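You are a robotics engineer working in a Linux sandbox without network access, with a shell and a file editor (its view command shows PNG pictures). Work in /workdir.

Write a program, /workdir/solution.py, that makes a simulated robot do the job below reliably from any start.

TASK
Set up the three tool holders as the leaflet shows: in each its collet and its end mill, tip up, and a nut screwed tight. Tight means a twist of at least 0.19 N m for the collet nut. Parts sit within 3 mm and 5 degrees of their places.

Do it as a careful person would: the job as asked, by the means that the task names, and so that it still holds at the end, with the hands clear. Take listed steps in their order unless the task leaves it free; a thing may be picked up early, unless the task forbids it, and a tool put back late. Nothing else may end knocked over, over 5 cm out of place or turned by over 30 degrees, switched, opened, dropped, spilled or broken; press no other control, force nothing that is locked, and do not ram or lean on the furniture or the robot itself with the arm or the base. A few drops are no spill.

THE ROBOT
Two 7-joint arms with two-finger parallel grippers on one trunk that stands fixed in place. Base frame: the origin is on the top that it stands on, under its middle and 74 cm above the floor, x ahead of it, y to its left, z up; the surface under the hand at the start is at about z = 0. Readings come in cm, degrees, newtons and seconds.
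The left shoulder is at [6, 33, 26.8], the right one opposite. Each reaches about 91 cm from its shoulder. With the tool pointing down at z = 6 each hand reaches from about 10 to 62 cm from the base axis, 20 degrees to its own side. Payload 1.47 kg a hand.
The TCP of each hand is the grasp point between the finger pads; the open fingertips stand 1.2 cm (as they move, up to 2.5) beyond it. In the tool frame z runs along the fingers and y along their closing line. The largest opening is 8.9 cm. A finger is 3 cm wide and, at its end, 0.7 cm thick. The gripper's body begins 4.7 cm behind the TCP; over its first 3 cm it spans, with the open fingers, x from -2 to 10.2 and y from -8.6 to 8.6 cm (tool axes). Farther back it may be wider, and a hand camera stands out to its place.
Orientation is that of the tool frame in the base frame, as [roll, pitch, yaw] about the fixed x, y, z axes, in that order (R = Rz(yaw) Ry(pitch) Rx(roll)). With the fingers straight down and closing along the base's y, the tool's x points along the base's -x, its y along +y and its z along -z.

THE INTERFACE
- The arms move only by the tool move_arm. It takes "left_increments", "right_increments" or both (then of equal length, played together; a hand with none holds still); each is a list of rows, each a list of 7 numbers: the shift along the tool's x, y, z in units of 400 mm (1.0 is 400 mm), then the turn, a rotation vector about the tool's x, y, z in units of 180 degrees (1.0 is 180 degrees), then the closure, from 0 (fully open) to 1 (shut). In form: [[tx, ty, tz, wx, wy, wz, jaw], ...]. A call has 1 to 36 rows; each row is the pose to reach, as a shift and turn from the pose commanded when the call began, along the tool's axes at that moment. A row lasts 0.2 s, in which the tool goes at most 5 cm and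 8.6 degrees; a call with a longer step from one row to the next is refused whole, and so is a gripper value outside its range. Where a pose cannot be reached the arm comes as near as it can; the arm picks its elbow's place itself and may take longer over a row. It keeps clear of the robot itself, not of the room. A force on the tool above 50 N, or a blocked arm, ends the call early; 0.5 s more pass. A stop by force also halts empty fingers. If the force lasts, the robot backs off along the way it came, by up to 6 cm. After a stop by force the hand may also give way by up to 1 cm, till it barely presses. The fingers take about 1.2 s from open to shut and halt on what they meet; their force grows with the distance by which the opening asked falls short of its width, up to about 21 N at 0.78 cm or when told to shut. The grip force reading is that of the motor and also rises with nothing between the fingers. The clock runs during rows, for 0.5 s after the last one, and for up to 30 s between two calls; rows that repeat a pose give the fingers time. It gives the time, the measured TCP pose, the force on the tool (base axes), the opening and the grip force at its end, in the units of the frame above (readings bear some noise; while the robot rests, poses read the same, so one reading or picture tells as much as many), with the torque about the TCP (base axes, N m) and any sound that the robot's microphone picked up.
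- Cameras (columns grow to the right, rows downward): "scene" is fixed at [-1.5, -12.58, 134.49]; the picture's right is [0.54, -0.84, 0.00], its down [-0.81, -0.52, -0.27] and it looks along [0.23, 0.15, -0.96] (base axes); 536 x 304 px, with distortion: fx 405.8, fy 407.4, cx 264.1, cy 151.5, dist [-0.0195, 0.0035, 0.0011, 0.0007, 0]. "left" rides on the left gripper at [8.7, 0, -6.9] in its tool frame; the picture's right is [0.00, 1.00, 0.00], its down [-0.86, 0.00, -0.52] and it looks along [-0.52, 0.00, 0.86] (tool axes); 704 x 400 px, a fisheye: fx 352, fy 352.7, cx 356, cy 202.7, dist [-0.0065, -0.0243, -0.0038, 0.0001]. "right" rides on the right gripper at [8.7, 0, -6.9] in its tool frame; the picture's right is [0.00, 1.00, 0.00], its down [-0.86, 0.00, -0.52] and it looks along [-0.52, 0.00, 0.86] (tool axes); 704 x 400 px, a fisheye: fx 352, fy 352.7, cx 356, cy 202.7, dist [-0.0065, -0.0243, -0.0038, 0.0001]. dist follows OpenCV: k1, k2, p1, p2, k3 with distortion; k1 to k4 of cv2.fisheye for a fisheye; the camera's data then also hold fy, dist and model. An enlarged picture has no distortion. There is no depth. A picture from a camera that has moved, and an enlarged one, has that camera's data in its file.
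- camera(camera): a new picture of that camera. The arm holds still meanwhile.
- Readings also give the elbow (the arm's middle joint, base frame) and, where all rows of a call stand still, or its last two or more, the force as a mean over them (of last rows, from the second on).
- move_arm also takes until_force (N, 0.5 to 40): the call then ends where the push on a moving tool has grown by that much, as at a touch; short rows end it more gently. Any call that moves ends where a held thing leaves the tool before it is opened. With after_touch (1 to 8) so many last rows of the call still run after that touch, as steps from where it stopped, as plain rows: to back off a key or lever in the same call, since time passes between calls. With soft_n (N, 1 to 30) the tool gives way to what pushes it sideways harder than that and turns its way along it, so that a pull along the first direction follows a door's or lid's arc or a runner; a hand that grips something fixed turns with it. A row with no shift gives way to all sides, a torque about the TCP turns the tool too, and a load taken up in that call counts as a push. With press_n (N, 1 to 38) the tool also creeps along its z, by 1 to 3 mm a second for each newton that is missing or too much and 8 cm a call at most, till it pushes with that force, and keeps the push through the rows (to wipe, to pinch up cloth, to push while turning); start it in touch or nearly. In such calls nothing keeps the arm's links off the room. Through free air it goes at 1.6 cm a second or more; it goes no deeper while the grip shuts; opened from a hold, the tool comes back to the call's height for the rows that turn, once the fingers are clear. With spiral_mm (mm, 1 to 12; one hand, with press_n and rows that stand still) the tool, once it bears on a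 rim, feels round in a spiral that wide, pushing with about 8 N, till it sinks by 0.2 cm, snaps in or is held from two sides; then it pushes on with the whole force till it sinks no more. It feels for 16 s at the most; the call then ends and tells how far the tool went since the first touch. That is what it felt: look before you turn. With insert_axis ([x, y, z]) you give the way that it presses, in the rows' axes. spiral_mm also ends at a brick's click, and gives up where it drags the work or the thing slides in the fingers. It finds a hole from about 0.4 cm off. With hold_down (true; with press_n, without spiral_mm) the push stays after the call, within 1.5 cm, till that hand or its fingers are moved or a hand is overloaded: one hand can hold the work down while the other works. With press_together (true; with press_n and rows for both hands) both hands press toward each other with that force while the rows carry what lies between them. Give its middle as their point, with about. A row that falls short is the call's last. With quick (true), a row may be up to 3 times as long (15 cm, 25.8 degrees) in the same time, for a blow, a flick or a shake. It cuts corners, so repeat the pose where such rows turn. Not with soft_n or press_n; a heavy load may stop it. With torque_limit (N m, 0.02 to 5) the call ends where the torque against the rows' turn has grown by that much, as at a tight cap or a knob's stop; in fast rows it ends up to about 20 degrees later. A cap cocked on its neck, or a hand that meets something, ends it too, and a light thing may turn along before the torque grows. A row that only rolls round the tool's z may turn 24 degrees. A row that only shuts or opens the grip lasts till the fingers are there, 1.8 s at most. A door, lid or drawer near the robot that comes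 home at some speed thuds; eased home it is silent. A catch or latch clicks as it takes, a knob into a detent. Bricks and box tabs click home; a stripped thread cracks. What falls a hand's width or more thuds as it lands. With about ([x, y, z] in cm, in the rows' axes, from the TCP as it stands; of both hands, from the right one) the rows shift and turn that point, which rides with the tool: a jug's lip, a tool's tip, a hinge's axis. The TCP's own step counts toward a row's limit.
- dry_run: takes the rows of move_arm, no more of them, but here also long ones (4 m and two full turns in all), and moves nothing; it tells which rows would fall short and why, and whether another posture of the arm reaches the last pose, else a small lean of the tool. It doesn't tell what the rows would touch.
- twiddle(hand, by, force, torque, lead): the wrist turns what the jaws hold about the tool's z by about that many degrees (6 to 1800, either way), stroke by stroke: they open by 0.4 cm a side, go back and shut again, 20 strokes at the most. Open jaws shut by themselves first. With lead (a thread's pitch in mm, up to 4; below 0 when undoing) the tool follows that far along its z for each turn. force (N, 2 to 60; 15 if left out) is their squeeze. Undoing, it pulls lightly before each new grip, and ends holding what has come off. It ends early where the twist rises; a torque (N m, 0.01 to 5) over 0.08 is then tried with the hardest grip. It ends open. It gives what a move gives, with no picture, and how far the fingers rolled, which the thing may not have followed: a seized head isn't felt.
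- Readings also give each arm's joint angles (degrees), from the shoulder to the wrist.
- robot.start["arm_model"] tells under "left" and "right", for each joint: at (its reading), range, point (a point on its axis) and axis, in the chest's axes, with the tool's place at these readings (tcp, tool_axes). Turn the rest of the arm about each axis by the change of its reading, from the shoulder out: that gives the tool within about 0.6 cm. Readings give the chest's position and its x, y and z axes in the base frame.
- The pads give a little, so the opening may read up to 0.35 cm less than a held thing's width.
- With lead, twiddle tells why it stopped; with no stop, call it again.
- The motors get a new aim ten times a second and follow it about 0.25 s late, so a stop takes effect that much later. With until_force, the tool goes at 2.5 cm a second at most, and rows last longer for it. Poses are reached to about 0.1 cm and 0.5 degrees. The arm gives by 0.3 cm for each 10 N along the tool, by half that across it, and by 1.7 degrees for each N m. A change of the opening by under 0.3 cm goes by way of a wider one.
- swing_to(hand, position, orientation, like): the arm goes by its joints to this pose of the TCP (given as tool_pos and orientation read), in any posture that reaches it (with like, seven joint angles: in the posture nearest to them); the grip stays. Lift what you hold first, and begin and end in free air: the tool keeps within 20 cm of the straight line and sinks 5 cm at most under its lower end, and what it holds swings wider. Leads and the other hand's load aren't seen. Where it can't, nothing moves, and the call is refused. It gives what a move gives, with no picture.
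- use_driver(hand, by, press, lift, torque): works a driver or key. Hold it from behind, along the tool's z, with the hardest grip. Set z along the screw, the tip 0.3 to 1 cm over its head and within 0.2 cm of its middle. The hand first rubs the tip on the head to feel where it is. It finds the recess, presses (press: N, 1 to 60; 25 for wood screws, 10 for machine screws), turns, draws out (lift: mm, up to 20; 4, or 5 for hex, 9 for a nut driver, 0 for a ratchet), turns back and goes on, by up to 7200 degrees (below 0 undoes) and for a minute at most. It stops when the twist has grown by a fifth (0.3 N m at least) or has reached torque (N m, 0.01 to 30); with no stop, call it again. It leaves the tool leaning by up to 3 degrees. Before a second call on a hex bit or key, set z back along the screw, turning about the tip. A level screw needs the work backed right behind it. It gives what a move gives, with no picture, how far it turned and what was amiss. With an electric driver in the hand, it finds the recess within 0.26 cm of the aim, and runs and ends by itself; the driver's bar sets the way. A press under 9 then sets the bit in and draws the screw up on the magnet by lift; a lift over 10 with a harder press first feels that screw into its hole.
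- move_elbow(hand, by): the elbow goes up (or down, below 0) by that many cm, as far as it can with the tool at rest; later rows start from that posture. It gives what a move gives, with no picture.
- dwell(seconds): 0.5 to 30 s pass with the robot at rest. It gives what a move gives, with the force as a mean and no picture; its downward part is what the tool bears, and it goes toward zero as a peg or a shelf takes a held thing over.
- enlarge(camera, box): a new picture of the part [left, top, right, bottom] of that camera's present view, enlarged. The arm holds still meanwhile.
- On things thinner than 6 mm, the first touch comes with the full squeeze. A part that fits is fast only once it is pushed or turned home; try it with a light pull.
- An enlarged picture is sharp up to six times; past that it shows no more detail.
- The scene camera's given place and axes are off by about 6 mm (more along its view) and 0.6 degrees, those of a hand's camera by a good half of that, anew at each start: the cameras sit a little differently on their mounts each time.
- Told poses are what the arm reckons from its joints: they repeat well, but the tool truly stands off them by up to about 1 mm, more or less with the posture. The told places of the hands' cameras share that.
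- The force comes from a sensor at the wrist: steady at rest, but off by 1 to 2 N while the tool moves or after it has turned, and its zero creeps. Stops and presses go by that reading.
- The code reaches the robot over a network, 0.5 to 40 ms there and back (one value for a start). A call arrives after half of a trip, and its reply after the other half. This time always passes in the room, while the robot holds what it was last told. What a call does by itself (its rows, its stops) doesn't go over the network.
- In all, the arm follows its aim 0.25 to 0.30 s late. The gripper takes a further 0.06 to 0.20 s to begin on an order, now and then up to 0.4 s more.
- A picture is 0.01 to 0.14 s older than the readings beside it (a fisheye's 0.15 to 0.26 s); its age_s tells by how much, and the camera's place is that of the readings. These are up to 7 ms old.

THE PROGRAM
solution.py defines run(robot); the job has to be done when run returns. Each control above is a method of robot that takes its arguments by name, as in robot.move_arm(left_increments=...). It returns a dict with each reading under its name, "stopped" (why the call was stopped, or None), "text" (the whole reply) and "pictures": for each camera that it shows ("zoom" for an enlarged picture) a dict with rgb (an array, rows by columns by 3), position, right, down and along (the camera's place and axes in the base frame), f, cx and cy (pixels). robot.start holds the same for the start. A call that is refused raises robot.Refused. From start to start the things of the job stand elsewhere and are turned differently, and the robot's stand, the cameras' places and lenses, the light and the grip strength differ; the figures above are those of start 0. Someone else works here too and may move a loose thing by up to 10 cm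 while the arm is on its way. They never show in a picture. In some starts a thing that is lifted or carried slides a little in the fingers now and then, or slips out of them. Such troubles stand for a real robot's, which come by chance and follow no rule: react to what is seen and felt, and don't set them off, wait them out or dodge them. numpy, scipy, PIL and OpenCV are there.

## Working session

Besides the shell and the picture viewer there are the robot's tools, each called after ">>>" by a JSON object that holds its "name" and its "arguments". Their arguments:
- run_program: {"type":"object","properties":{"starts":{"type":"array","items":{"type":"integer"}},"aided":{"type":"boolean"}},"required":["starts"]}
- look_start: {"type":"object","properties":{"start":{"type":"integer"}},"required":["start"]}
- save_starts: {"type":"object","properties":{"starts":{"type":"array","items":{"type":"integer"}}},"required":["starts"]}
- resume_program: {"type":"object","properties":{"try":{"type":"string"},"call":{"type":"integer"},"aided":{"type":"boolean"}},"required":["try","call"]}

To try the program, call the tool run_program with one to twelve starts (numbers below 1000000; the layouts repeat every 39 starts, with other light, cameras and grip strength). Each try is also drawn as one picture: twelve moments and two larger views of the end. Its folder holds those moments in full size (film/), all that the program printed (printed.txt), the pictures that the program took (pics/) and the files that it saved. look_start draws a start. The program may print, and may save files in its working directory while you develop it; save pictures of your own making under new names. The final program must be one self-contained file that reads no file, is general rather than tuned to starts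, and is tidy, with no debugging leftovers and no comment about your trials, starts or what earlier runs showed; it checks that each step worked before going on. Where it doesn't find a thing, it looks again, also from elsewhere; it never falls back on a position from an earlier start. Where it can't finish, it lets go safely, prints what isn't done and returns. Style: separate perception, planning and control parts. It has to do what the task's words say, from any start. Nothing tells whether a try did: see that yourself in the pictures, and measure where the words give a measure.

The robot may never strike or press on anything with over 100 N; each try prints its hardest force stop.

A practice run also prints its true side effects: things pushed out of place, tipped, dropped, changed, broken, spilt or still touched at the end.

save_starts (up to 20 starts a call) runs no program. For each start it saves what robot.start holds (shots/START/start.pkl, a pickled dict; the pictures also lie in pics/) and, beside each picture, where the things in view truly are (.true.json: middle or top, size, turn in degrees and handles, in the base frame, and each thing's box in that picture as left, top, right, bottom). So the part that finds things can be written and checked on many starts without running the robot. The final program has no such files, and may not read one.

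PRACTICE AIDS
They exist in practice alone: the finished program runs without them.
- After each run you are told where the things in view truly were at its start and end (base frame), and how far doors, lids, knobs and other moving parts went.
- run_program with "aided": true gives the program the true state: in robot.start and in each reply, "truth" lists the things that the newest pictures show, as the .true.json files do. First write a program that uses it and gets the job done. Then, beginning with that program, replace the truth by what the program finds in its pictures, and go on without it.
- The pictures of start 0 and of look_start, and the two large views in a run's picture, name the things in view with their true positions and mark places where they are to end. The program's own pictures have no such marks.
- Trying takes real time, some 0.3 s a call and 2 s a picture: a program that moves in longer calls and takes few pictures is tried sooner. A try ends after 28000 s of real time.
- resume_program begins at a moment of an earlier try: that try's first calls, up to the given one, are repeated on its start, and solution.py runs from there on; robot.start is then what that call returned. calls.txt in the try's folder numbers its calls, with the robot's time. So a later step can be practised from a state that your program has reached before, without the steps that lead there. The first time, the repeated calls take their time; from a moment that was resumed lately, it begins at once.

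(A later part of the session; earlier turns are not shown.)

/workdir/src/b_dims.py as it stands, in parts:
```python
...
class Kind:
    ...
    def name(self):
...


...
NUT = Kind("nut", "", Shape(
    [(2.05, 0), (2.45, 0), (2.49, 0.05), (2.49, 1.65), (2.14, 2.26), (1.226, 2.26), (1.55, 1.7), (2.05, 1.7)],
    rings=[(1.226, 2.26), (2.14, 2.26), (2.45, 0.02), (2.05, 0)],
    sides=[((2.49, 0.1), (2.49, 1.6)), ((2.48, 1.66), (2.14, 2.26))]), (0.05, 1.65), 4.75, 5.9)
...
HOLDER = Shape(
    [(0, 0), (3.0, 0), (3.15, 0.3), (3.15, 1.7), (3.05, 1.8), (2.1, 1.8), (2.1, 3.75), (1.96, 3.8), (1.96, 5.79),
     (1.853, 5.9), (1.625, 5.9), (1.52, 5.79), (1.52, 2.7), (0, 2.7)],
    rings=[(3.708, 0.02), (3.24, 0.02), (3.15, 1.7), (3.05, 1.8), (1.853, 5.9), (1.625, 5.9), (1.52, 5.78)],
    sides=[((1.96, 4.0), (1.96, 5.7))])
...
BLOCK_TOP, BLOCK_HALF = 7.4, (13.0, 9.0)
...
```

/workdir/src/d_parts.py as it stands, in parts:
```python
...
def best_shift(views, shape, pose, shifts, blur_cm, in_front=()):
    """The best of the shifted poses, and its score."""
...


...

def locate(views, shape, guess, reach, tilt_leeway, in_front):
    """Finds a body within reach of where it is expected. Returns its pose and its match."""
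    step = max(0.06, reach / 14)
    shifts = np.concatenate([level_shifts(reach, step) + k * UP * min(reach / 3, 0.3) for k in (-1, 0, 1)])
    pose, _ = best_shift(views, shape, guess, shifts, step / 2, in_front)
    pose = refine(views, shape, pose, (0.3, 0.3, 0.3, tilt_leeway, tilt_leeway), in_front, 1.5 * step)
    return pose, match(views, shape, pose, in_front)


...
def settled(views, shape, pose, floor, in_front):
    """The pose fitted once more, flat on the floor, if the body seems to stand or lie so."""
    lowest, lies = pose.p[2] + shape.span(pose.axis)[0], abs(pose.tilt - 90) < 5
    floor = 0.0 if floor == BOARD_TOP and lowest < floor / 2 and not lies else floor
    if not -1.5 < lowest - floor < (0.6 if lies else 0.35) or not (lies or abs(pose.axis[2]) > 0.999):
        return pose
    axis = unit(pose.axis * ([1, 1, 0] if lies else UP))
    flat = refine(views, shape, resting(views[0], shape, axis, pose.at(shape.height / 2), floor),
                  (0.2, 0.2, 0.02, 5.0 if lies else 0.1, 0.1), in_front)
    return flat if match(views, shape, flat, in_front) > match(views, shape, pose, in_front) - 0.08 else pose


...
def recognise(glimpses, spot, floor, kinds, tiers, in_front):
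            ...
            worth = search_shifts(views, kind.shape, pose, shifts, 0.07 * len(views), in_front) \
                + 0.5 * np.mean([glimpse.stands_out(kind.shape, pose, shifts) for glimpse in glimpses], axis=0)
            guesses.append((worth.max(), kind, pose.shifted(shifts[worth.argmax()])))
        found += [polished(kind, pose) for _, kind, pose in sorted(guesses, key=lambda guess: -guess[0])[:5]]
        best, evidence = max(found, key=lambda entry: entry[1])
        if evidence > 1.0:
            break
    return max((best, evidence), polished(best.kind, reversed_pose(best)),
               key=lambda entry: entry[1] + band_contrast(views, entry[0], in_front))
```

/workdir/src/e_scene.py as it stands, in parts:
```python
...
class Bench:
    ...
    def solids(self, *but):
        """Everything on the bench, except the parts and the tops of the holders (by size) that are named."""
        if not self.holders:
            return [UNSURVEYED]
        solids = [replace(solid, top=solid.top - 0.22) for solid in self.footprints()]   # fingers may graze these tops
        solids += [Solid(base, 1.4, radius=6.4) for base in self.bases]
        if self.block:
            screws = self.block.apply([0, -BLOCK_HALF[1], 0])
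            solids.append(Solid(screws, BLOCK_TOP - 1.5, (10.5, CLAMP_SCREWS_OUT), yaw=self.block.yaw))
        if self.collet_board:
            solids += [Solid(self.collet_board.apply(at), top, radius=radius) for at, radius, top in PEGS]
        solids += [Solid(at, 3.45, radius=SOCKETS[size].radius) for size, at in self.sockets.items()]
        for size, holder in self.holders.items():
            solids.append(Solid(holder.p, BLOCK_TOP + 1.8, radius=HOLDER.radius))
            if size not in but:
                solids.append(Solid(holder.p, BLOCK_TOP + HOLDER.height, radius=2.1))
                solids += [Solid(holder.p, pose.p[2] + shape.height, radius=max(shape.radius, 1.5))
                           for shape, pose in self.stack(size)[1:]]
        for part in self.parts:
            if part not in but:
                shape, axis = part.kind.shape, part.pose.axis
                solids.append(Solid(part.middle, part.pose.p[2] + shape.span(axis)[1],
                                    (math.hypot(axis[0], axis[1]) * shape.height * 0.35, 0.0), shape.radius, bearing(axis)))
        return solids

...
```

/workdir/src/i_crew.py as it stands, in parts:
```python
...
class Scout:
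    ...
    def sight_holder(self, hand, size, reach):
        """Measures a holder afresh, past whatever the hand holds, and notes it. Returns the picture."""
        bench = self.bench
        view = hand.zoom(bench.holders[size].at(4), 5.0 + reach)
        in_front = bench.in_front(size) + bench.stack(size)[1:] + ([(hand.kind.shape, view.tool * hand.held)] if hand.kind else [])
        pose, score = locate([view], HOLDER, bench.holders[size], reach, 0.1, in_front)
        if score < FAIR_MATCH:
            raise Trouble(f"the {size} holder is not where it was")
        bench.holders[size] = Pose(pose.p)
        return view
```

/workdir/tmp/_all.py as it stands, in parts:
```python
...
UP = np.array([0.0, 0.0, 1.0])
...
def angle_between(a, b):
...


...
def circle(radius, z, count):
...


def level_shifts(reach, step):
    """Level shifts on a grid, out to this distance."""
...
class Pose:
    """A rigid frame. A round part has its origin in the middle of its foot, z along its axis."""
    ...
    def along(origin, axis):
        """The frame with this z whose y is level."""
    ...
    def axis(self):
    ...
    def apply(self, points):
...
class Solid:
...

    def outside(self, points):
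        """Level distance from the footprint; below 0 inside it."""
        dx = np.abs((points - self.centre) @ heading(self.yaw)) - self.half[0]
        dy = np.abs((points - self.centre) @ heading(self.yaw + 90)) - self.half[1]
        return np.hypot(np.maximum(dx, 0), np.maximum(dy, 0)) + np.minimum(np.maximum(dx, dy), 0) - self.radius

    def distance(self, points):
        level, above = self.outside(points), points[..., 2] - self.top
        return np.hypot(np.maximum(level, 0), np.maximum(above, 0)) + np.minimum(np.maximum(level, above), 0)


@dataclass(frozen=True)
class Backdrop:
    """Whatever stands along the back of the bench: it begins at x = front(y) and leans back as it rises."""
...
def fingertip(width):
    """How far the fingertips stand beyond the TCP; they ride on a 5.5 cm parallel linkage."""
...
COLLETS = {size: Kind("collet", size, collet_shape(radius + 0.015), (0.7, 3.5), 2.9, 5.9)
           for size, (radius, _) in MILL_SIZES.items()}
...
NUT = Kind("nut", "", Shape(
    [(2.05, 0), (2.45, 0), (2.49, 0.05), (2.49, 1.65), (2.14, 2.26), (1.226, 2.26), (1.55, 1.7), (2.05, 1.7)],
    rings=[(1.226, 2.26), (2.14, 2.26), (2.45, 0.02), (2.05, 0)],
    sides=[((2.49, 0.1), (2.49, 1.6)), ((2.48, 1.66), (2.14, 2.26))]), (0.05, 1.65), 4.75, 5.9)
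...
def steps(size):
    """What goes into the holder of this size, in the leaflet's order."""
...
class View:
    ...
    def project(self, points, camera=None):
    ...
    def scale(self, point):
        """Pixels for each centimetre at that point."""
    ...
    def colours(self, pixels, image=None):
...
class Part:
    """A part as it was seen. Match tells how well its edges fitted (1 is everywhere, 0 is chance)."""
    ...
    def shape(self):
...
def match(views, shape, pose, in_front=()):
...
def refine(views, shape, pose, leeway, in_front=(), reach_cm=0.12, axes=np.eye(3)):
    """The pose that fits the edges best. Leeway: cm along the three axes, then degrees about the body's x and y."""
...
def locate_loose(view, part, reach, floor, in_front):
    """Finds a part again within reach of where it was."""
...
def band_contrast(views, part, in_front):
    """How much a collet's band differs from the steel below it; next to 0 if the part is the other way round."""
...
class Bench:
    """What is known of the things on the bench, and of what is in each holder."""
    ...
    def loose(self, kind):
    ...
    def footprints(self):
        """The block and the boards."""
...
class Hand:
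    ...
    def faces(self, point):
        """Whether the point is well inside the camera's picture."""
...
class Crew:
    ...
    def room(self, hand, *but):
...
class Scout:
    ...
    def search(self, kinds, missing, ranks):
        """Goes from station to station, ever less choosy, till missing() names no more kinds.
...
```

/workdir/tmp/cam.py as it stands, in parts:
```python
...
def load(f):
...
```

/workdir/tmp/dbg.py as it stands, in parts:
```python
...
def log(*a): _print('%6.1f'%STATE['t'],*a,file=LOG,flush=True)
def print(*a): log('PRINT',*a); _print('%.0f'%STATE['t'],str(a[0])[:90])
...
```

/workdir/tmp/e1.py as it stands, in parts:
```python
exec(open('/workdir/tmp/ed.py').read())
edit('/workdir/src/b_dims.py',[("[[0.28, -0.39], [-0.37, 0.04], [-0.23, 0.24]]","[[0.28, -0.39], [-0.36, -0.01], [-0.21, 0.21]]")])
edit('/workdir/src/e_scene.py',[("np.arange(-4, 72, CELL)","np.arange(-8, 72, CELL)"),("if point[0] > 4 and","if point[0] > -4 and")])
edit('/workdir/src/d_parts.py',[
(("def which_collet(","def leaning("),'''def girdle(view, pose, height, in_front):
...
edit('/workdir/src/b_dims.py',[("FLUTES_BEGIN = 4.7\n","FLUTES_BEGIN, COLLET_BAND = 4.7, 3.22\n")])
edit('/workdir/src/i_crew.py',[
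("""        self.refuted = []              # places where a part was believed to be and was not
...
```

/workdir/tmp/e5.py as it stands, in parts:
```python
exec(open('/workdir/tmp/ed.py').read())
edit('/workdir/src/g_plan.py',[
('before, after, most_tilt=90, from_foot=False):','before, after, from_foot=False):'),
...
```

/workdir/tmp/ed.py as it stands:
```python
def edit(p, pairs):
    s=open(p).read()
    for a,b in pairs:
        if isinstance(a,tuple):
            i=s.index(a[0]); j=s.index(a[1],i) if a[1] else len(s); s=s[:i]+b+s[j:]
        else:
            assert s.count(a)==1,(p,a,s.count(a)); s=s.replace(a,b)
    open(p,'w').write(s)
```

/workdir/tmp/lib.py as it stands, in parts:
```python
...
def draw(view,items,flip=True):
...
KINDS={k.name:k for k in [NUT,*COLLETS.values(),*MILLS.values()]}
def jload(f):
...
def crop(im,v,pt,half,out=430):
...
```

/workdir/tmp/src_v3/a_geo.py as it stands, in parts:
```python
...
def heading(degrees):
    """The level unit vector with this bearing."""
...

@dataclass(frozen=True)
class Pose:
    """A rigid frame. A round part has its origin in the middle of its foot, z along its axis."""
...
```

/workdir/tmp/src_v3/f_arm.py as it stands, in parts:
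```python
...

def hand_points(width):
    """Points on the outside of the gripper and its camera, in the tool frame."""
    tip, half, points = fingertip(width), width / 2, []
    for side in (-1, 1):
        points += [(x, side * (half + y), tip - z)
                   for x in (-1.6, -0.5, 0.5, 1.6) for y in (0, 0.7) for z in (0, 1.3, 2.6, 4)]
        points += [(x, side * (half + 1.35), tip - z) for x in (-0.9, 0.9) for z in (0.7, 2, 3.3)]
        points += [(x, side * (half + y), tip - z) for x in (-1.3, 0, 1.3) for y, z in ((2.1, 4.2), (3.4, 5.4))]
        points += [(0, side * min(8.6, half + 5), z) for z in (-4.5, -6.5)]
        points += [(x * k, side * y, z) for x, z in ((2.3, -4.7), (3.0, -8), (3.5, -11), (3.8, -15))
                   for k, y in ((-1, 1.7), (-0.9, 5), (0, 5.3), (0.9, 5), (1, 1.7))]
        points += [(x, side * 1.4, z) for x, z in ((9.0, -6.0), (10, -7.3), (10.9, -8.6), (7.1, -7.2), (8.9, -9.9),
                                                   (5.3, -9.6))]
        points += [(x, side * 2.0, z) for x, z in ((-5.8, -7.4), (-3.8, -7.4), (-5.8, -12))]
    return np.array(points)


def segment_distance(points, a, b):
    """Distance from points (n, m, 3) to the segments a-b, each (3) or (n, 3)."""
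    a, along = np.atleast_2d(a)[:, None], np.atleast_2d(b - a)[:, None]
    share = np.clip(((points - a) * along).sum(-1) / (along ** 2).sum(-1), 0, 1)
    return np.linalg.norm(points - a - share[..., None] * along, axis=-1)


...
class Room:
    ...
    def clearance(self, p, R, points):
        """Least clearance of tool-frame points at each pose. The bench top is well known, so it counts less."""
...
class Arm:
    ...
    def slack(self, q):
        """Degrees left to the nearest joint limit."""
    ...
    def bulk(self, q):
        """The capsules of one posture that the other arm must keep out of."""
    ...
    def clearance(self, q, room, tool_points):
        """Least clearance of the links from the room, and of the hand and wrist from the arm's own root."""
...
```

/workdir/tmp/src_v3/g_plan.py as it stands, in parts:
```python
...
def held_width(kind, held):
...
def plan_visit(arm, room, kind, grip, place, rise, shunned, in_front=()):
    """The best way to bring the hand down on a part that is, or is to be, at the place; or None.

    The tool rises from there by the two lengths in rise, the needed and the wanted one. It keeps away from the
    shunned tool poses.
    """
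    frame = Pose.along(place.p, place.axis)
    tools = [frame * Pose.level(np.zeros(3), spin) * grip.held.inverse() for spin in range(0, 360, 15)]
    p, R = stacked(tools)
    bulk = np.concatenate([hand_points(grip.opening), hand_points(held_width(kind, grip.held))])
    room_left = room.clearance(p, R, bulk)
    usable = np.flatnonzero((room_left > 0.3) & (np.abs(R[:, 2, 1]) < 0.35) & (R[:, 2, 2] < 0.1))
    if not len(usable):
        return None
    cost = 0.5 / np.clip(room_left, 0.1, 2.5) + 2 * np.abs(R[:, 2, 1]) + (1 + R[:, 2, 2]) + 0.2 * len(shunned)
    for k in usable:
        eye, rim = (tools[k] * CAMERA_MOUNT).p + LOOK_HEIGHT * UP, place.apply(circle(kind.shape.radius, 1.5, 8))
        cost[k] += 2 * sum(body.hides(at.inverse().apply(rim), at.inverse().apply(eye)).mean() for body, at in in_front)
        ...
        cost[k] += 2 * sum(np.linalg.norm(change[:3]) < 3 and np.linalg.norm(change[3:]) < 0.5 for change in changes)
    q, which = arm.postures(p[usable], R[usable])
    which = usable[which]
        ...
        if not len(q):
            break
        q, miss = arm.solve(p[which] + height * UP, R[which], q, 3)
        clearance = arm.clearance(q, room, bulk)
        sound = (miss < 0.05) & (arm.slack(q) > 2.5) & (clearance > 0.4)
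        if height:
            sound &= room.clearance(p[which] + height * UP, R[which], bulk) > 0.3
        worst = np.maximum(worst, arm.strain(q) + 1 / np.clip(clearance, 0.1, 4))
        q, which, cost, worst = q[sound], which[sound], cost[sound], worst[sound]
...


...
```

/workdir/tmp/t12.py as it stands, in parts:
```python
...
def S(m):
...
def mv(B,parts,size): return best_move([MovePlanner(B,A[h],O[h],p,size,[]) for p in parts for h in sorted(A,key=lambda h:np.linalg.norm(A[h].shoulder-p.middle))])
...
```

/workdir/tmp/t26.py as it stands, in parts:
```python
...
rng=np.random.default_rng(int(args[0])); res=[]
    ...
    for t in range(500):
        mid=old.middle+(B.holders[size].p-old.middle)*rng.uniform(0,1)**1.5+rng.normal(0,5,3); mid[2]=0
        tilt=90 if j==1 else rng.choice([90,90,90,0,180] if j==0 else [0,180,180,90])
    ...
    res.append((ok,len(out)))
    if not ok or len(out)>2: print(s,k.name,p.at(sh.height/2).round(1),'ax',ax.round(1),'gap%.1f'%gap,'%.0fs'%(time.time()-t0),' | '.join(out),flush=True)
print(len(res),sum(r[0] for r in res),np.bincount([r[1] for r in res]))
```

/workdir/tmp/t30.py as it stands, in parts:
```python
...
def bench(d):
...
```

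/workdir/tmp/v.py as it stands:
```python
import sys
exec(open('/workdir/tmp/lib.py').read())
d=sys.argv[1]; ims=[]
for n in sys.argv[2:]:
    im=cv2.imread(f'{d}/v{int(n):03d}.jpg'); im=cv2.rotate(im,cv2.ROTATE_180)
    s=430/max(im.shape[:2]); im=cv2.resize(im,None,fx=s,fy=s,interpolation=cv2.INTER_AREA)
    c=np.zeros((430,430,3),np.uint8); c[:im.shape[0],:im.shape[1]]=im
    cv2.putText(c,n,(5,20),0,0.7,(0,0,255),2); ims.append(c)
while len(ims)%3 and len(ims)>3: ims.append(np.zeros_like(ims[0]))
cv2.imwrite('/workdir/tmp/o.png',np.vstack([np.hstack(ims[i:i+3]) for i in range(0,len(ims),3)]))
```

```bash
cd /workdir && python tmp/seg.py 024_start24 160 200 | cut -c1-200; cat > tmp/t37.py <<'EOF'
exec(open('/workdir/tmp/t30.py').read().split("if __name__")[0])
ims=[]
d='/workdir/runs/024_start24'; k=COLLETS['large']; mid=np.array([33.6,-6.42,2.05])
for n in (19,49,51):
    v=jload(f'{d}/v{n:03d}')
    for ax in (UP,-UP):
        p=locate_loose(v,Part(k,Pose.along(mid-ax*2.05,ax),0),.3,0,[]); print(n,ax,p.match,band_contrast([v],p,[]),angle_between(v.camera.p-mid,UP))
        ims.append(crop(draw(v,[(k.shape,p.pose)] if ax[2]<0 else []),v,mid,3*v.scale(mid),380))
d='/workdir/runs/024_start27'; mid=np.array([20.47,-9.0,8.53]); v=jload(d+'/v157'); B=bench(d)
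for z in (0,-.45):
    p=refine([v],NUT.shape,Pose.along(mid+(1.13+z)*UP+[z/2,0,0],-UP),(.3,.3,.02,.1,.1),[],.3); print(p.p,match([v],NUT.shape,p))
    ims.append(crop(draw(v,[(NUT.shape,p)]),v,mid,3.5*v.scale(mid),380))
cv2.imwrite('/workdir/tmp/o.png',np.vstack([np.hstack(ims[:4]),np.hstack(ims[4:])]))
EOF
python tmp/t37.py; grep -h "holder v" runs/024_*/log.txt | awk '{t=$1; if (t>130) print}' | python -c "
import sys,re,numpy as np
R=np.array([[float(x) for x in re.search(r'\[(.*?)\]',l)[1].split()][2:]+[float(l.split('m')[-1])] for l in sys.stdin]); print(len(R),np.percentile(R,[0,1,5,50,95,99,100],axis=0).T)"
```

```text
 161.1 let_go foot [33.4 2.5 11.3] F[0.3 0.3 -1.6] 
 164.2 holder v048 [33.47 2.56 7.39] moved [0.02 -0. -0.02] m0.75 
 164.2 fitted v048 0.3s medium collet [-0. -0. 2.91] t0.1 m0.82 | true medium collet d=[0.07 -0.14 -0.05] t0 
 164.2 fit large collet large 
 164.2 plan v048 9.4s right large collet [33.5 -6.5 2.0] t180.0 m0.73 | true large collet d=[-0.0 -0.1 -0.0] t0 ->[34. -38.5 1.5 ] t90 gt135 fr-2.0 o4.6 c2.8+1.4+1.3 
 183.7 loose v049 large collet [33.7 -6.4 2.0] t180.0 m0.80 | true large collet d=[0.1 -0.0 -0.0] t0 
 183.7 loose v049 large collet [33.7 -6.4 2.0] t0.0 m0.76 | true large collet d=[0.1 -0.0 -0.0] t0 
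 183.7 review right [35. -8. 16.] v050 
 186.3 loose v051 large collet [33.7 -6.4 2.0] t180.0 m0.77 | true large collet d=[0.1 -0.0 -0.0] t0 
 186.3 loose v051 large collet [33.7 -6.4 2.0] t0.0 m0.75 | true large collet d=[0.1 -0.0 -0.0] t0 
 194.3 set_down right w2.9 
 199.9 held v052 [1.51 -0.01 1.18] ax[-0.71 0.01 0.71] m0.69 change [0.1 -0.01 0.08] | true large collet d=[0.11 -0.14 -0.04] t90 
19 [0. 0. 1.] 0.6830253926921156 0.0 5.84963781288674
19 [-0. -0. -1.] 0.7220825793070264 0.0 5.84963781288674
49 [0. 0. 1.] 0.7475228033708083 0.0 0.6423168900870596
49 [-0. -0. -1.] 0.7886844415155351 0.0 0.6423168900870596
51 [0. 0. 1.] 0.7293030931843321 0.0 0.942369948558502
51 [-0. -0. -1.] 0.7618363701682913 0.0 0.942369948558502
[20.37 -8.97  9.66] 0.651783941829477
[20.21 -8.91  9.21] 0.8406577558403557
423 [[7.14   7.3222 7.351  7.4    7.44   7.47   7.51  ]
 [0.32   0.54   0.59   0.86   0.9    0.91   0.93  ]]
```

View /workdir/tmp/o.png

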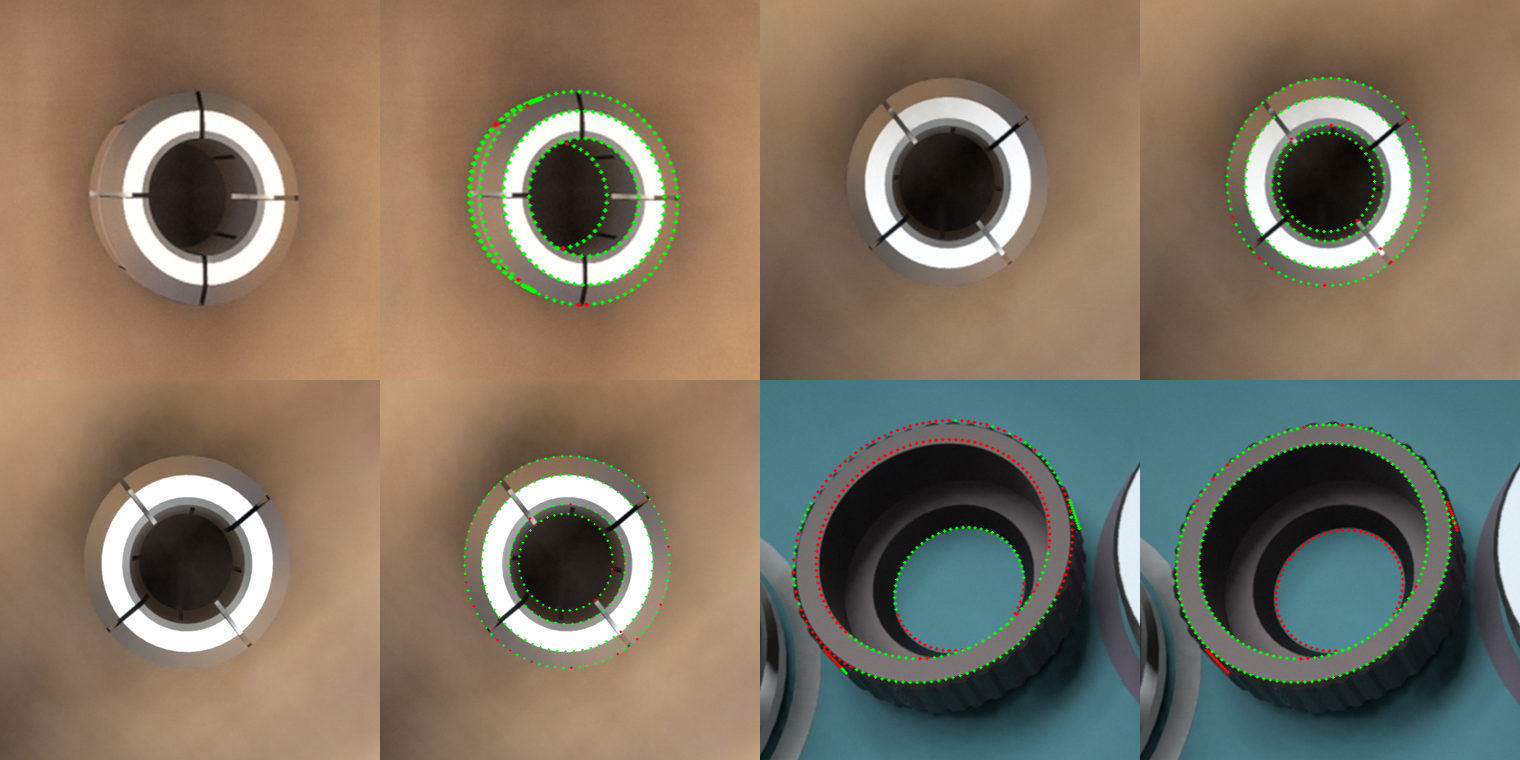

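```bash
cd /workdir && cat > tmp/t38.py <<'EOF'
exec(open('/workdir/tmp/t30.py').read().split("if __name__")[0])
for d,n in (('024_start27',157),('024_start27',174),('022_start14',119),('022_start14',121)):
    v=jload(f'/workdir/runs/{d}/v{n:03d}'); t=[t for t in v.truth if t['name']=='collet nut' and t['tilt']>170][0]; mid=np.array(t['centre']); top=round(mid[2]-1.13,1)+2.26
    p=refine([v],NUT.shape,Pose.along(np.r_[mid[:2],top],-UP),(.3,.3,.2,.1,.1),[],.3); 
    p=Pose(p.p+(v.camera.p-p.p)*(top-p.p[2])/(v.camera.p[2]-p.p[2]),p.R)
    r=np.arange(1.8,2.65,.01); prof=[np.mean(np.linalg.norm(v.colours(v.project(p.apply(circle(x+.01,0,200))))-v.colours(v.project(p.apply(circle(x-.01,0,200)))),axis=1)) for x in r]
    print(d,n,mid,top,[(round(r[i],2),round(prof[i])) for i in range(1,len(r)-1) if prof[i]>=max(prof[max(0,i-3):i+4]) and prof[i]>5])
EOF
python tmp/t38.py
```

```text
024_start27 157 [20.5 -9.   8.5] 9.66 [(np.float64(2.01), 42), (np.float64(2.4), 41)]
024_start27 174 [20.5 -9.   8.5] 9.66 [(np.float64(1.86), 8), (np.float64(2.0), 37), (np.float64(2.4), 44)]
022_start14 119 [18.5 11.4  1.1] 2.26 [(np.float64(2.01), 27), (np.float64(2.41), 25)]
022_start14 121 [18.5 11.4  1.1] 2.26 [(np.float64(2.01), 37), (np.float64(2.41), 36)]
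```

```bash
cd /workdir && python - <<'EOF'
exec(open('/workdir/tmp/ed.py').read())
edit('/workdir/src/b_dims.py',[("[(2.05, 0), (2.45, 0), (2.49, 0.05), (2.49, 1.65), (2.14, 2.26), (1.226, 2.26), (1.55, 1.7), (2.05, 1.7)]","[(2.0, 0), (2.4, 0), (2.49, 0.08), (2.49, 1.65), (2.14, 2.26), (1.226, 2.26), (1.55, 1.7), (2.0, 1.7)]"),
("(2.45, 0.02), (2.05, 0)]","(2.48, 0.06), (2.4, 0), (2.0, 0)]")])
edit('/workdir/src/d_parts.py',[
("""def locate(views, shape, guess, reach, tilt_leeway, in_front):
    \"\"\"Finds a body within reach of where it is expected. Returns its pose and its match.\"\"\"
    step = max(0.06, reach / 14)
    shifts = np.concatenate([level_shifts(reach, step) + k * UP * min(reach / 3, 0.3) for k in (-1, 0, 1)])
    pose, _ = best_shift(views, shape, guess, shifts, step / 2, in_front)
    pose = refine(views, shape, pose, (0.3, 0.3, 0.3, tilt_leeway, tilt_leeway), in_front, 1.5 * step)
""","""def locate(views, shape, guess, reach, tilt_leeway, in_front, height_leeway=0.3):
    \"\"\"Finds a body within reach of where it is expected. Returns its pose and its match.\"\"\"
    step = max(0.06, reach / 14)
    shifts = np.concatenate([level_shifts(reach, step) + k * UP * min(reach / 3, height_leeway) for k in (-1, 0, 1)])
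    pose, _ = best_shift(views, shape, guess, shifts, step / 2, in_front)
    pose = refine(views, shape, pose, (0.3, 0.3, height_leeway, tilt_leeway, tilt_leeway), in_front, 1.5 * step)
"""),
("""    return flat if match(views, shape, flat, in_front) > match(views, shape, pose, in_front) - 0.08 else pose
""","""    allowance = 0.08 + max(0.0, floor - lowest) / 2   # nothing can sink into the floor
    return flat if match(views, shape, flat, in_front) > match(views, shape, pose, in_front) - allowance else pose
"""),
("""               key=lambda entry: entry[1] + band_contrast(views, entry[0], in_front))
""","""               key=lambda entry: entry[1] + band_contrast(views, entry[0], in_front) + 0.06 * entry[0].pose.axis[2])
""")])
edit('/workdir/src/i_crew.py',[("locate([view], HOLDER, bench.holders[size], reach, 0.1, in_front)","locate([view], HOLDER, Pose(np.r_[bench.holders[size].p[:2], BLOCK_TOP]), reach, 0.1, in_front, 0.03)")])
EOF
cat > tmp/t39.py <<'EOF'
exec(open('/workdir/tmp/t30.py').read().split("if __name__")[0])
import itertools
# holders: all logged sightings again
rows=[]
for d in sorted(glob.glob('/workdir/runs/024_start2[247]')+['/workdir/runs/024_start34']):
    B=bench(d); true={}
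    L=[l for l in open(d+'/log.txt') if 'holder v' in l and float(l[:7])>125]
    P=np.array([[float(x) for x in re.search(r'\[(.*?)\]',l)[1].split()] for l in L])
    for l,p in zip(L,P):
        ref=np.median(P[np.linalg.norm(P-p,axis=1)<3],0); v=jload(d+'/'+re.search(r'v\d+',l)[0]); m0=float(l.split('m')[-1])
        if m0>.8: continue
        g=Pose(np.r_[ref[:2]+[.1,-.1],7.4]); front=[(v.kind.shape,v.tool*v.held)] if v.kind else []
        q,m=locate([v],HOLDER,g,.6,.1,front,.03); print(v.name[-12:],(p-ref).round(2),m0,'->',(q.p-ref).round(2),round(m,2))
EOF
python tmp/t39.py | head -70
```

```text
start22/v046 [ 0.01  0.02 -0.01] 0.77 -> [ 0.02  0.01 -0.  ] 0.76
start22/v054 [ 0.   -0.04  0.  ] 0.79 -> [-0.   -0.04 -0.  ] 0.78
start22/v096 [-0.02 -0.02 -0.02] 0.59 -> [-0.01 -0.02  0.02] 0.54
start22/v108 [ 0.    0.01 -0.02] 0.6 -> [0.02 0.02 0.02] 0.5
start22/v124 [-0.    0.   -0.01] 0.77 -> [0.02 0.01 0.01] 0.55
start22/v129 [ 0.    0.02 -0.04] 0.44 -> [ 0.03  0.03 -0.02] 0.35
start24/v040 [0.01 0.   0.01] 0.8 -> [ 0.    0.01 -0.01] 0.79
start24/v048 [0.02 0.   0.  ] 0.75 -> [ 0.03 -0.    0.  ] 0.74
start24/v068 [0.06 0.07 0.02] 0.8 -> [0.06 0.07 0.01] 0.79
start24/v095 [0.08 0.03 0.02] 0.78 -> [0.09 0.03 0.04] 0.7
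start24/v098 [ 0.14  0.04 -0.03] 0.8 -> [0.16 0.04 0.03] 0.71
start24/v116 [-0.01  0.    0.  ] 0.61 -> [-0.01  0.01 -0.02] 0.56
start24/v128 [0.   0.   0.01] 0.57 -> [-0.01  0.   -0.01] 0.5
start24/v130 [-0.03 -0.01 -0.02] 0.8 -> [-0.02 -0.02  0.02] 0.47
start24/v140 [-0.05 -0.08 -0.02] 0.62 -> [-0.04 -0.08  0.01] 0.53
start27/v048 [-0.01  0.    0.02] 0.78 -> [-0.02  0.   -0.  ] 0.77
start27/v054 [0.07 0.11 0.03] 0.8 -> [0.06 0.1  0.03] 0.79
start27/v084 [-0.43 -0.68 -0.22] 0.68 -> [ 0.07  0.03 -0.05] 0.68
start27/v086 [-0.21 -0.48 -0.25] 0.32 -> [ 0.05  0.01 -0.08] 0.67
start27/v097 [ 0.07 -0.   -0.05] 0.8 -> [0.08 0.01 0.02] 0.78
start27/v150 [0.   0.   0.01] 0.59 -> [-0.    0.   -0.01] 0.54
start27/v166 [-0.04 -0.    0.03] 0.79 -> [-0.04 -0.    0.01] 0.78
start27/v167 [-0.05 -0.01  0.01] 0.55 -> [-0.06 -0.01 -0.02] 0.49
start34/v054 [ 0.   -0.01  0.  ] 0.78 -> [0.01 0.   0.02] 0.77
start34/v059 [-0.01  0.    0.  ] 0.8 -> [-0.01 -0.   -0.  ] 0.78
start34/v061 [ 0.01  0.   -0.  ] 0.79 -> [ 0.01  0.   -0.  ] 0.77
start34/v067 [-0.05 -0.02  0.02] 0.7 -> [-0.04 -0.01  0.02] 0.69
start34/v069 [-0.01  0.    0.02] 0.69 -> [-0.01  0.    0.02] 0.68
start34/v070 [ 0.22  0.36 -0.21] 0.5 -> [ 0.59  0.05 -0.02] 0.32
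start34/v107 [0.01 0.   0.  ] 0.6 -> [ 0.    0.   -0.01] 0.55
start34/v119 [ 0.    0.01 -0.  ] 0.54 -> [-0.    0.01 -0.01] 0.48
start34/v131 [ 0.    0.02 -0.02] 0.59 -> [0.01 0.01 0.  ] 0.54
```

```bash
cd /workdir && python tmp/v.py runs/024_start34 70 69 && cp tmp/o.png tmp/o1.png && python tmp/v.py runs/024_start22 129 && python -c "
import cv2,numpy as np
a,b=cv2.imread('tmp/o1.png'),cv2.imread('tmp/o.png'); h=450
cv2.imwrite('tmp/o.png',np.hstack([cv2.resize(x,(x.shape[1]*h//x.shape[0],h)) for x in (a,b)]))"; cat > tmp/t40.py <<'EOF'
import sys; args=sys.argv[1:]; sys.argv=sys.argv[:1]
exec(open('/workdir/tmp/t12.py').read())
def load_none(f):
    D=pickle.load(open(f,'rb')); T=lambda t:t and Pose(*t)
    B=Bench([a.shoulder*[1,1,0] for a in A.values()]); B.block,B.collet_board,B.mill_board=T(D['block']),T(D['cb']),T(D['mb'])
    B.holders={k:T(v) for k,v in D['holders'].items()}; B.sockets=D['sockets']; B.fitted={k:steps(k)[:n] for k,n in D['fitted'].items()}
    B.parts=[Part(KINDS[n],T(p),1,s) for n,p,s in D['parts']]; B.bare=D['bare']; B.backdrop=Backdrop(*D['backdrop']); return B,KINDS[D['ask'][0]],D['ask'][1]
if args:
    B,k,size=load_none(args[0]); B.parts=[Part(NUT,Pose.along([20.5,-9,9.66],-UP),1)]
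    for step in range(4):
        t0=time.time(); m=mv(B,B.loose(k),size); print(m and S(m),time.time()-t0)
        if not m or not m.place: break
        B.parts=[Part(k,m.place,1)]
EOF
cd tmp; python t40.py ../runs/024_start27/none995.pkl
```

```text
None 14.075171709060669
```

View /workdir/tmp/o.png

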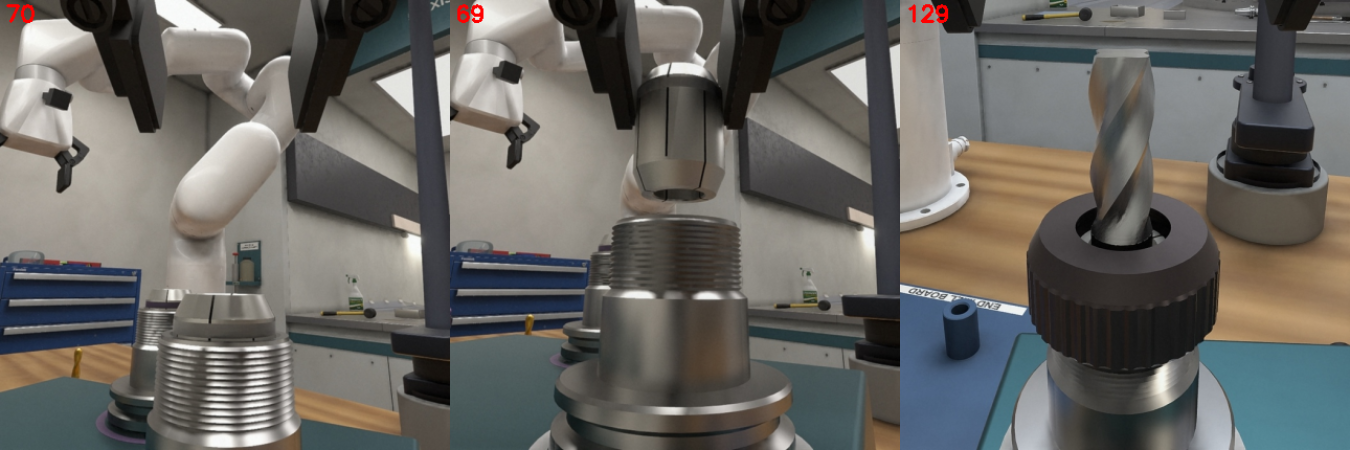

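```bash
cd /workdir && cat > tmp/t41.py <<'EOF'
exec(open('/workdir/tmp/t30.py').read().split("if __name__")[0])
n=0
for d in sorted(glob.glob('/workdir/runs/02[1234]_*')):
    B=bench(d); L=open(d+'/log.txt').read().split('\n')
    for i,l in enumerate(L):
        m=re.search(r'PRINT (.*): it has slipped',l)
        if not m: continue
        name=m[1].replace('nut','collet nut'); t=float(l[:7])
        c=[x for x in L[max(0,i-6):i+60] if 'TRUTH '+name in x and abs(float(x[:7])-t)<60]
        if not c: print(d[-11:],name,'?'); continue
        x=min(c,key=lambda x:abs(float(x[:7])-t)); p=np.array(re.search(r'now \[(.*?)\] t (\d+)',x)[1].split(),float); tilt=re.search(r'\] t (\d+)',x)[1]
        blk=B.footprints()[0].outside(p)
        print(d[-11:],name,p,'t'+tilt,'block %.1f'%blk,'holder %.1f'%min(np.linalg.norm((h.p-p)[:2]) for h in B.holders.values()))
EOF
python tmp/t41.py
```

```text
021_start10 small collet [21.5 24.2  1.9] t116 block 12.3 holder 17.1
021_start10 medium collet ?
021_start10 large collet [46.4 24.2  1.5] t90 block 11.3 holder 23.5
021_start10 medium end mill ?
021_start10 large end mill [53.2 -4.9  0.8] t90 block 9.9 holder 15.7
021_start10 collet nut [28.   0.8  8.5] t0 block -6.3 holder 7.1
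021_start10 collet nut ?
021_start10 collet nut [28.1 16.6  2.5] t90 block 4.0 holder 8.0
021_start11 small collet [37.7  9.1  9.5] t0 block -4.1 holder 8.8
021_start11 medium collet ?
021_start11 large collet [39.4 -8.1  9.5] t0 block -2.4 holder 8.6
021_start11 small end mill ?
021_start11 medium end mill [ 38.  -23.7   2.7] t112 block 11.0 holder 18.3
021_start11 large end mill ?
021_start11 collet nut [34.2  6.3  8.5] t0 block -7.0 holder 6.0
021_start11 collet nut [34.2  6.3  8.5] t0 block -7.0 holder 6.0
021_start11 collet nut [35.2  4.8  9.4] t24 block -6.6 holder 5.1
021_start11 collet nut [35.5 -5.8  8.5] t180 block -6.3 holder 6.4
/021_start3 small collet [29.2 38.2  2.3] t89 block 23.0 holder 27.7
/021_start3 medium collet [50.2 36.9  1.5] t90 block 23.7 holder 30.1
/021_start3 large collet [50.1 15.6  1.5] t90 block 11.6 holder 16.0
/021_start3 small end mill ?
/021_start3 medium end mill [ 33.4 -15.1   5. ] t0 block 11.8 holder 15.8
/021_start3 medium end mill ?
/021_start3 large end mill [ 37.8 -13.    5.4] t2 block 10.8 holder 15.8
/021_start3 collet nut [28.7 -0.2 13.2] t1 block -3.8 holder 0.1
/021_start3 collet nut [28.7 -0.2 13.2] t1 block -3.8 holder 0.1
/021_start3 collet nut [19.3 28.9  1.1] t0 block 16.4 holder 22.0
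/021_start5 small collet [37.   6.7  1.5] t90 block 6.5 holder 11.4
/021_start5 medium collet ?
/021_start5 large collet [40.2 18.2  1.5] t90 block 8.2 holder 14.8
/021_start5 small end mill ?
/021_start5 medium end mill [ 36.5 -20.4   1.4] t90 block 15.4 holder 21.8
/021_start5 large end mill ?
/021_start5 collet nut [ 48.3 -10.3   1.1] t180 block 22.3 holder 27.1
/021_start5 collet nut ?
/021_start6 small collet [36.8 33.3  2.3] t90 block 15.5 holder 24.3
/021_start6 medium collet [51.3 20.9  2.1] t180 block 12.1 holder 21.0
/021_start6 medium collet [51.3 20.9  2.1] t180 block 12.1 holder 21.0
/021_start6 large collet [39.9  4.7 14.4] t50 block -3.4 holder 1.3
/021_start6 small end mill [36.8 -2.2  0.4] t90 block 0.7 holder 6.5
/021_start6 collet nut [32.  23.6  2. ] t4 block 7.4 holder 13.6
/021_start6 collet nut ?
/021_start6 collet nut [21.  32.   1.6] t12 block 18.5 holder 22.7
/021_start6 collet nut [37.  58.9  1.2] t1 block 40.9 holder 49.2
/021_start6 collet nut [44.4 49.6  1.1] t0 block 31.9 holder 42.3
/021_start8 small collet ?
/021_start8 medium collet [45.9 24.3  1.8] t69 block 18.4 holder 28.6
/021_start8 large collet ?
/021_start8 small end mill ?
/021_start8 large end mill ?
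/021_start8 collet nut ?
/021_start8 collet nut ?
/021_start8 collet nut [19.  26.9  1.1] t0 block 21.4 holder 27.1
/021_start8 collet nut [19.8 22.5  1.1] t0 block 16.9 holder 22.7
/021_start8 collet nut ?
022_start13 medium collet [43.6 31.5  1.5] t90 block 27.6 holder 34.6
022_start14 collet nut [18.5 11.4  1.1] t180 block 7.6 holder 14.2
022_start15 large collet ?
022_start16 medium collet [48.6 38.9  1.5] t90 block 24.4 holder 36.6
022_start16 medium collet [53.7 32.3  2.1] t0 block 23.8 holder 33.9
022_start17 large collet [49.7  6.9  2.1] t0 block 6.9 holder 12.4
022_start17 large collet [49.7  6.9  2.1] t0 block 6.9 holder 12.4
022_start17 medium end mill ?
022_start19 medium collet [17.5 10.9  1.7] t89 block 12.2 holder 17.6
022_start20 medium collet ?
022_start20 collet nut ?
022_start20 collet nut ?
022_start21 collet nut [35.6 28.7  1.1] t0 block 26.6 holder 38.0
022_start21 collet nut [34.2  2.2  1.1] t0 block 3.2 holder 14.0
022_start23 collet nut [31.3 23.9  1.9] t0 block 11.0 holder 15.8
022_start23 collet nut [31.3 23.9  1.9] t0 block 11.0 holder 15.8
023_start13 medium collet [53.8  5.7  1.5] t90 block 11.1 holder 21.5
024_start24 medium end mill [41.5 -8.4  1.1] t93 block 7.4 holder 13.7
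024_start27 small collet [25.4 44.1  2.1] t0 block 36.9 holder 42.1
024_start27 medium collet [42.7 21.7  1.5] t90 block 19.3 holder 32.1
024_start27 medium collet [26.  48.1  1.5] t90 block 40.9 holder 46.1
024_start27 large collet ?
024_start27 large collet ?
024_start27 collet nut [20.5 -9.   8.5] t180 block -8.9 holder 6.0
024_start32 large end mill [ 33.2 -24.4   5.4] t0 block 6.6 holder 18.6
```

```bash
cd /workdir && python - <<'EOF'
exec(open('/workdir/tmp/ed.py').read())
edit('/workdir/src/f_arm.py',[(("def hand_points(width):","def segment_distance"),'''def strung(*corners):
    """Points along the line through the corners, so close together that no end mill passes between them."""
    corners = np.array(corners, float)
    return np.concatenate([np.linspace(a, b, math.ceil(np.linalg.norm(b - a) / 1.3), endpoint=False)
                           for a, b in zip(corners, corners[1:])] + [corners[-1:]])


def mirrored(lines):
    points = np.concatenate(lines)
    return np.unique(np.concatenate([points, points * [1, -1, 1]]) + 0.0, axis=0)


HAND_BODY = mirrored(
    [strung((-x, 0, z), (-x, 1.7, z), (-0.9 * x, 5, z), (0, 5.3, z), (0.9 * x, 5, z), (x, 1.7, z), (x, 0, z))
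     for x, z in ((2.3, -4.7), (2.65, -6.3), (3.0, -8), (3.5, -11), (3.8, -15))]
    + [strung((x, 0, -4.7), (x, 4, -4.7)) for x in (-1, 1)]
    + [strung((3.5, y, -9.6), (5.3, y, -9.6), (7.1, y, -7.2), (9.0, y, -6.0), (10.9, y, -8.6), (8.9, y, -9.9))
       for y in (0, 1.4)]
    + [strung((-3.8, y, -7.4), (-5.8, y, -7.4), (-5.8, y, -12)) for y in (0.7, 2.0)])


def finger_points(width):
    """Points on the outside of the fingers and their linkage, in the tool frame."""
    tip, half = fingertip(width), width / 2
    return mirrored([
        [(x, half + y, tip - z) for x in (-1.6, -0.5, 0.5, 1.6) for y in (0, 0.7) for z in (0, 1.3, 2.6, 4)],
        [(x, half + 1.35, tip - z) for x in (-0.9, 0.9) for z in (0.7, 2, 3.3)],
        *[strung((x, half + 2.1, tip - 4.2), (x, half + 3.4, tip - 5.4)) for x in (-1.3, 0, 1.3)],
        strung((0, half + 3.4, -4.5), (0, min(8.6, half + 5), -4.5), (0, min(8.6, half + 5), -6.5))])


def hand_points(width):
    """Points on the outside of the gripper and its camera, in the tool frame."""
    return np.concatenate([HAND_BODY, finger_points(width)])


''')])
edit('/workdir/src/e_scene.py',[("radius=max(shape.radius, 1.5))","radius=max(shape.radius, 0.7))")])
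edit('/workdir/src/g_plan.py',[("for spin in range(0, 360, 15)]","for spin in range(0, 360, 10)]"),
("np.concatenate([hand_points(grip.opening), hand_points(held_width(kind, grip.held))])","np.concatenate([hand_points(grip.opening), finger_points(held_width(kind, grip.held))])"),
("""        clearance = arm.clearance(q, room, bulk)
        sound = (miss < 0.05) & (arm.slack(q) > 2.5) & (clearance > 0.4)
        if height:
            sound &= room.clearance(p[which] + height * UP, R[which], bulk) > 0.3
""","""        clearance = arm.clearance(q, room, bulk[::3])
        sound = (miss < 0.05) & (arm.slack(q) > 2.5) & (clearance > 0.4)
        if height:
            sound &= room.clearance(p + height * UP, R, bulk[::3])[which] > 0.3
""")])
EOF
cd tmp; python -c "
exec(open('/workdir/tmp/lib.py').read()); print(len(HAND_BODY),len(finger_points(5)))"; python t40.py ../runs/024_start27/none995.pkl
```

```text
237 104
L nut (20,-9) t180 ->180 gt-10 fr-2.6 o1.6 c0.7+1.6+0.8 16.383596420288086
L nut (38,4) t180 ->90 gt-30 fr-3.2 o1.6 c2.7+1.4+1.9 19.2625150680542
L nut (34,37) t90 gt45 fr0.4 o1.6 c3.9+1.7+1.2 4.683843612670898
```

```bash
cd /workdir/tmp && export OMP_NUM_THREADS=1 OPENBLAS_NUM_THREADS=1 && python -m cProfile -s tottime t40.py ../runs/024_start27/none995.pkl | head -30
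```

```text
L nut (20,-9) t180 ->180 gt-10 fr-2.6 o1.6 c0.7+1.6+0.8 18.690325260162354
L nut (38,4) t180 ->90 gt-30 fr-3.2 o1.6 c2.7+1.4+1.9 22.985530376434326
L nut (34,37) t90 gt45 fr0.4 o1.6 c3.9+1.7+1.2 6.250262022018433
         25209621 function calls (25193366 primitive calls) in 48.331 seconds

   Ordered by: internal time

   ncalls  tottime  percall  cumtime  percall filename:lineno(function)
    67413   13.034    0.000   13.281    0.000 _all.py:200(outside)
   650702    5.550    0.000    5.550    0.000 {method 'reduce' of 'numpy.ufunc' objects}
    67413    5.520    0.000   18.801    0.000 _all.py:206(distance)
    48550    2.928    0.000    6.719    0.000 _all.py:1065(segment_distance)
    21187    2.874    0.000    9.041    0.000 _all.py:1117(forward)
    15075    1.857    0.000   28.879    0.002 _all.py:1084(distance)
   166055    1.708    0.000    5.735    0.000 numeric.py:1556(cross)
  1008910    1.448    0.000    2.273    0.000 numeric.py:1420(normalize_axis_tuple)
     3155    1.102    0.000   10.621    0.003 _all.py:1133(solve)
   504455    0.972    0.000    3.691    0.000 numeric.py:1482(moveaxis)
    15075    0.891    0.000    0.891    0.000 {built-in method numpy._core._multiarray_umath.interp}
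    15644    0.643    0.000    0.766    0.000 _linalg.py:1689(svd)
   348885    0.473    0.000    0.643    0.000 _twodim_base_impl.py:176(eye)
    72607    0.380    0.000    1.947    0.000 _linalg.py:2623(norm)
     3979    0.376    0.000   27.368    0.007 _all.py:1098(clearance)
   117084    0.311    0.000    0.358    0.000 _all.py:94(__mul__)
3572736/3571423    0.295    0.000    0.295    0.000 {built-in method builtins.len}
     2771    0.289    0.000    6.906    0.002 _all.py:1188(clearance)
    46075    0.288    0.000    0.330    0.000 shape_base.py:380(stack)
  2017820    0.285    0.000    0.421    0.000 numeric.py:1469(<genexpr>)
    15644    0.284    0.000    0.542    0.000 numeric.py:2373(isclose)
     1571    0.268    0.000   47.729    0.030 _all.py:1374(plan_visit)
```

```bash
cd /workdir && python - <<'EOF'
exec(open('/workdir/tmp/ed.py').read())
edit('/workdir/src/a_geo.py',[(("    def outside(self, points):","@dataclass(frozen=True)\nclass Backdrop"),'''    def outside(self, points):
        """Level distance from the footprint; below 0 inside it."""
        x, y, (cosine, sine, _) = points[..., 0] - self.centre[0], points[..., 1] - self.centre[1], heading(self.yaw)
        return beyond_corner(np.abs(x * cosine + y * sine) - self.half[0],
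                             np.abs(y * cosine - x * sine) - self.half[1]) - self.radius

    def distance(self, points):
        return beyond_corner(self.outside(points), points[..., 2] - self.top)


'''),
("""@dataclass(frozen=True)
class Solid:""",'''def beyond_corner(a, b):
    """Signed distance from a square corner, for points that lie a and b outside its two faces."""
    return np.sqrt(np.maximum(a, 0) ** 2 + np.maximum(b, 0) ** 2) + np.minimum(np.maximum(a, b), 0)


@dataclass(frozen=True)
class Solid:''')])
EOF
cd tmp; export OMP_NUM_THREADS=1 OPENBLAS_NUM_THREADS=1; python t40.py ../runs/024_start27/none995.pkl
python - <<'EOF'
s=open('/workdir/tmp/t26.py').read()
s=s.replace("mid=old.middle+(B.holders[size].p-old.middle)*rng.uniform(0,1)**1.5+rng.normal(0,5,3); mid[2]=0",
"mid=(old.middle+rng.normal(0,7,3)) if args[2]=='near' else B.holders[size].p+rng.normal(0,6,3); mid[2]=0")
s=s.replace("if not ok or len(out)>2:","if not ok: pickle.dump((s,k.name,size,p.p,p.R,[(q.kind.name,q.pose.p,q.pose.R,q.in_socket) for q in B.parts],{z:len(v) for z,v in B.fitted.items()}),open('/workdir/tmp/drop_%s_%s_%d.pkl'%(args[2],args[0],n),'wb'))\n    if not ok or len(out)>3:")
s=s.replace("print(s,k.name","print(n,s,k.name,'blk%.1f'%B.footprints()[0].outside(mid)")
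open('/workdir/tmp/t26.py','w').write(s)
EOF
nohup python t26.py 1 100 near > near1.txt 2>&1 &
nohup python t26.py 2 80 block > block2.txt 2>&1 &
sleep 540; cat near1.txt block2.txt
```

```text
L nut (20,-9) t180 ->180 gt-10 fr-2.6 o1.6 c0.7+1.6+0.8 17.651055097579956
L nut (38,4) t180 ->90 gt-30 fr-3.2 o1.6 c2.7+1.4+1.9 20.05525779724121
L nut (34,37) t90 gt45 fr0.4 o1.6 c3.9+1.7+1.2 4.5943334102630615
Still running in the background as job /tmp/bash_jobs.1000/f3ae236e5294 (pid 7922).Traceback (most recent call last):
  File "<stdin>", line 2, in <module>
  File "<string>", line 5, in edit
ValueError: substring not found
```

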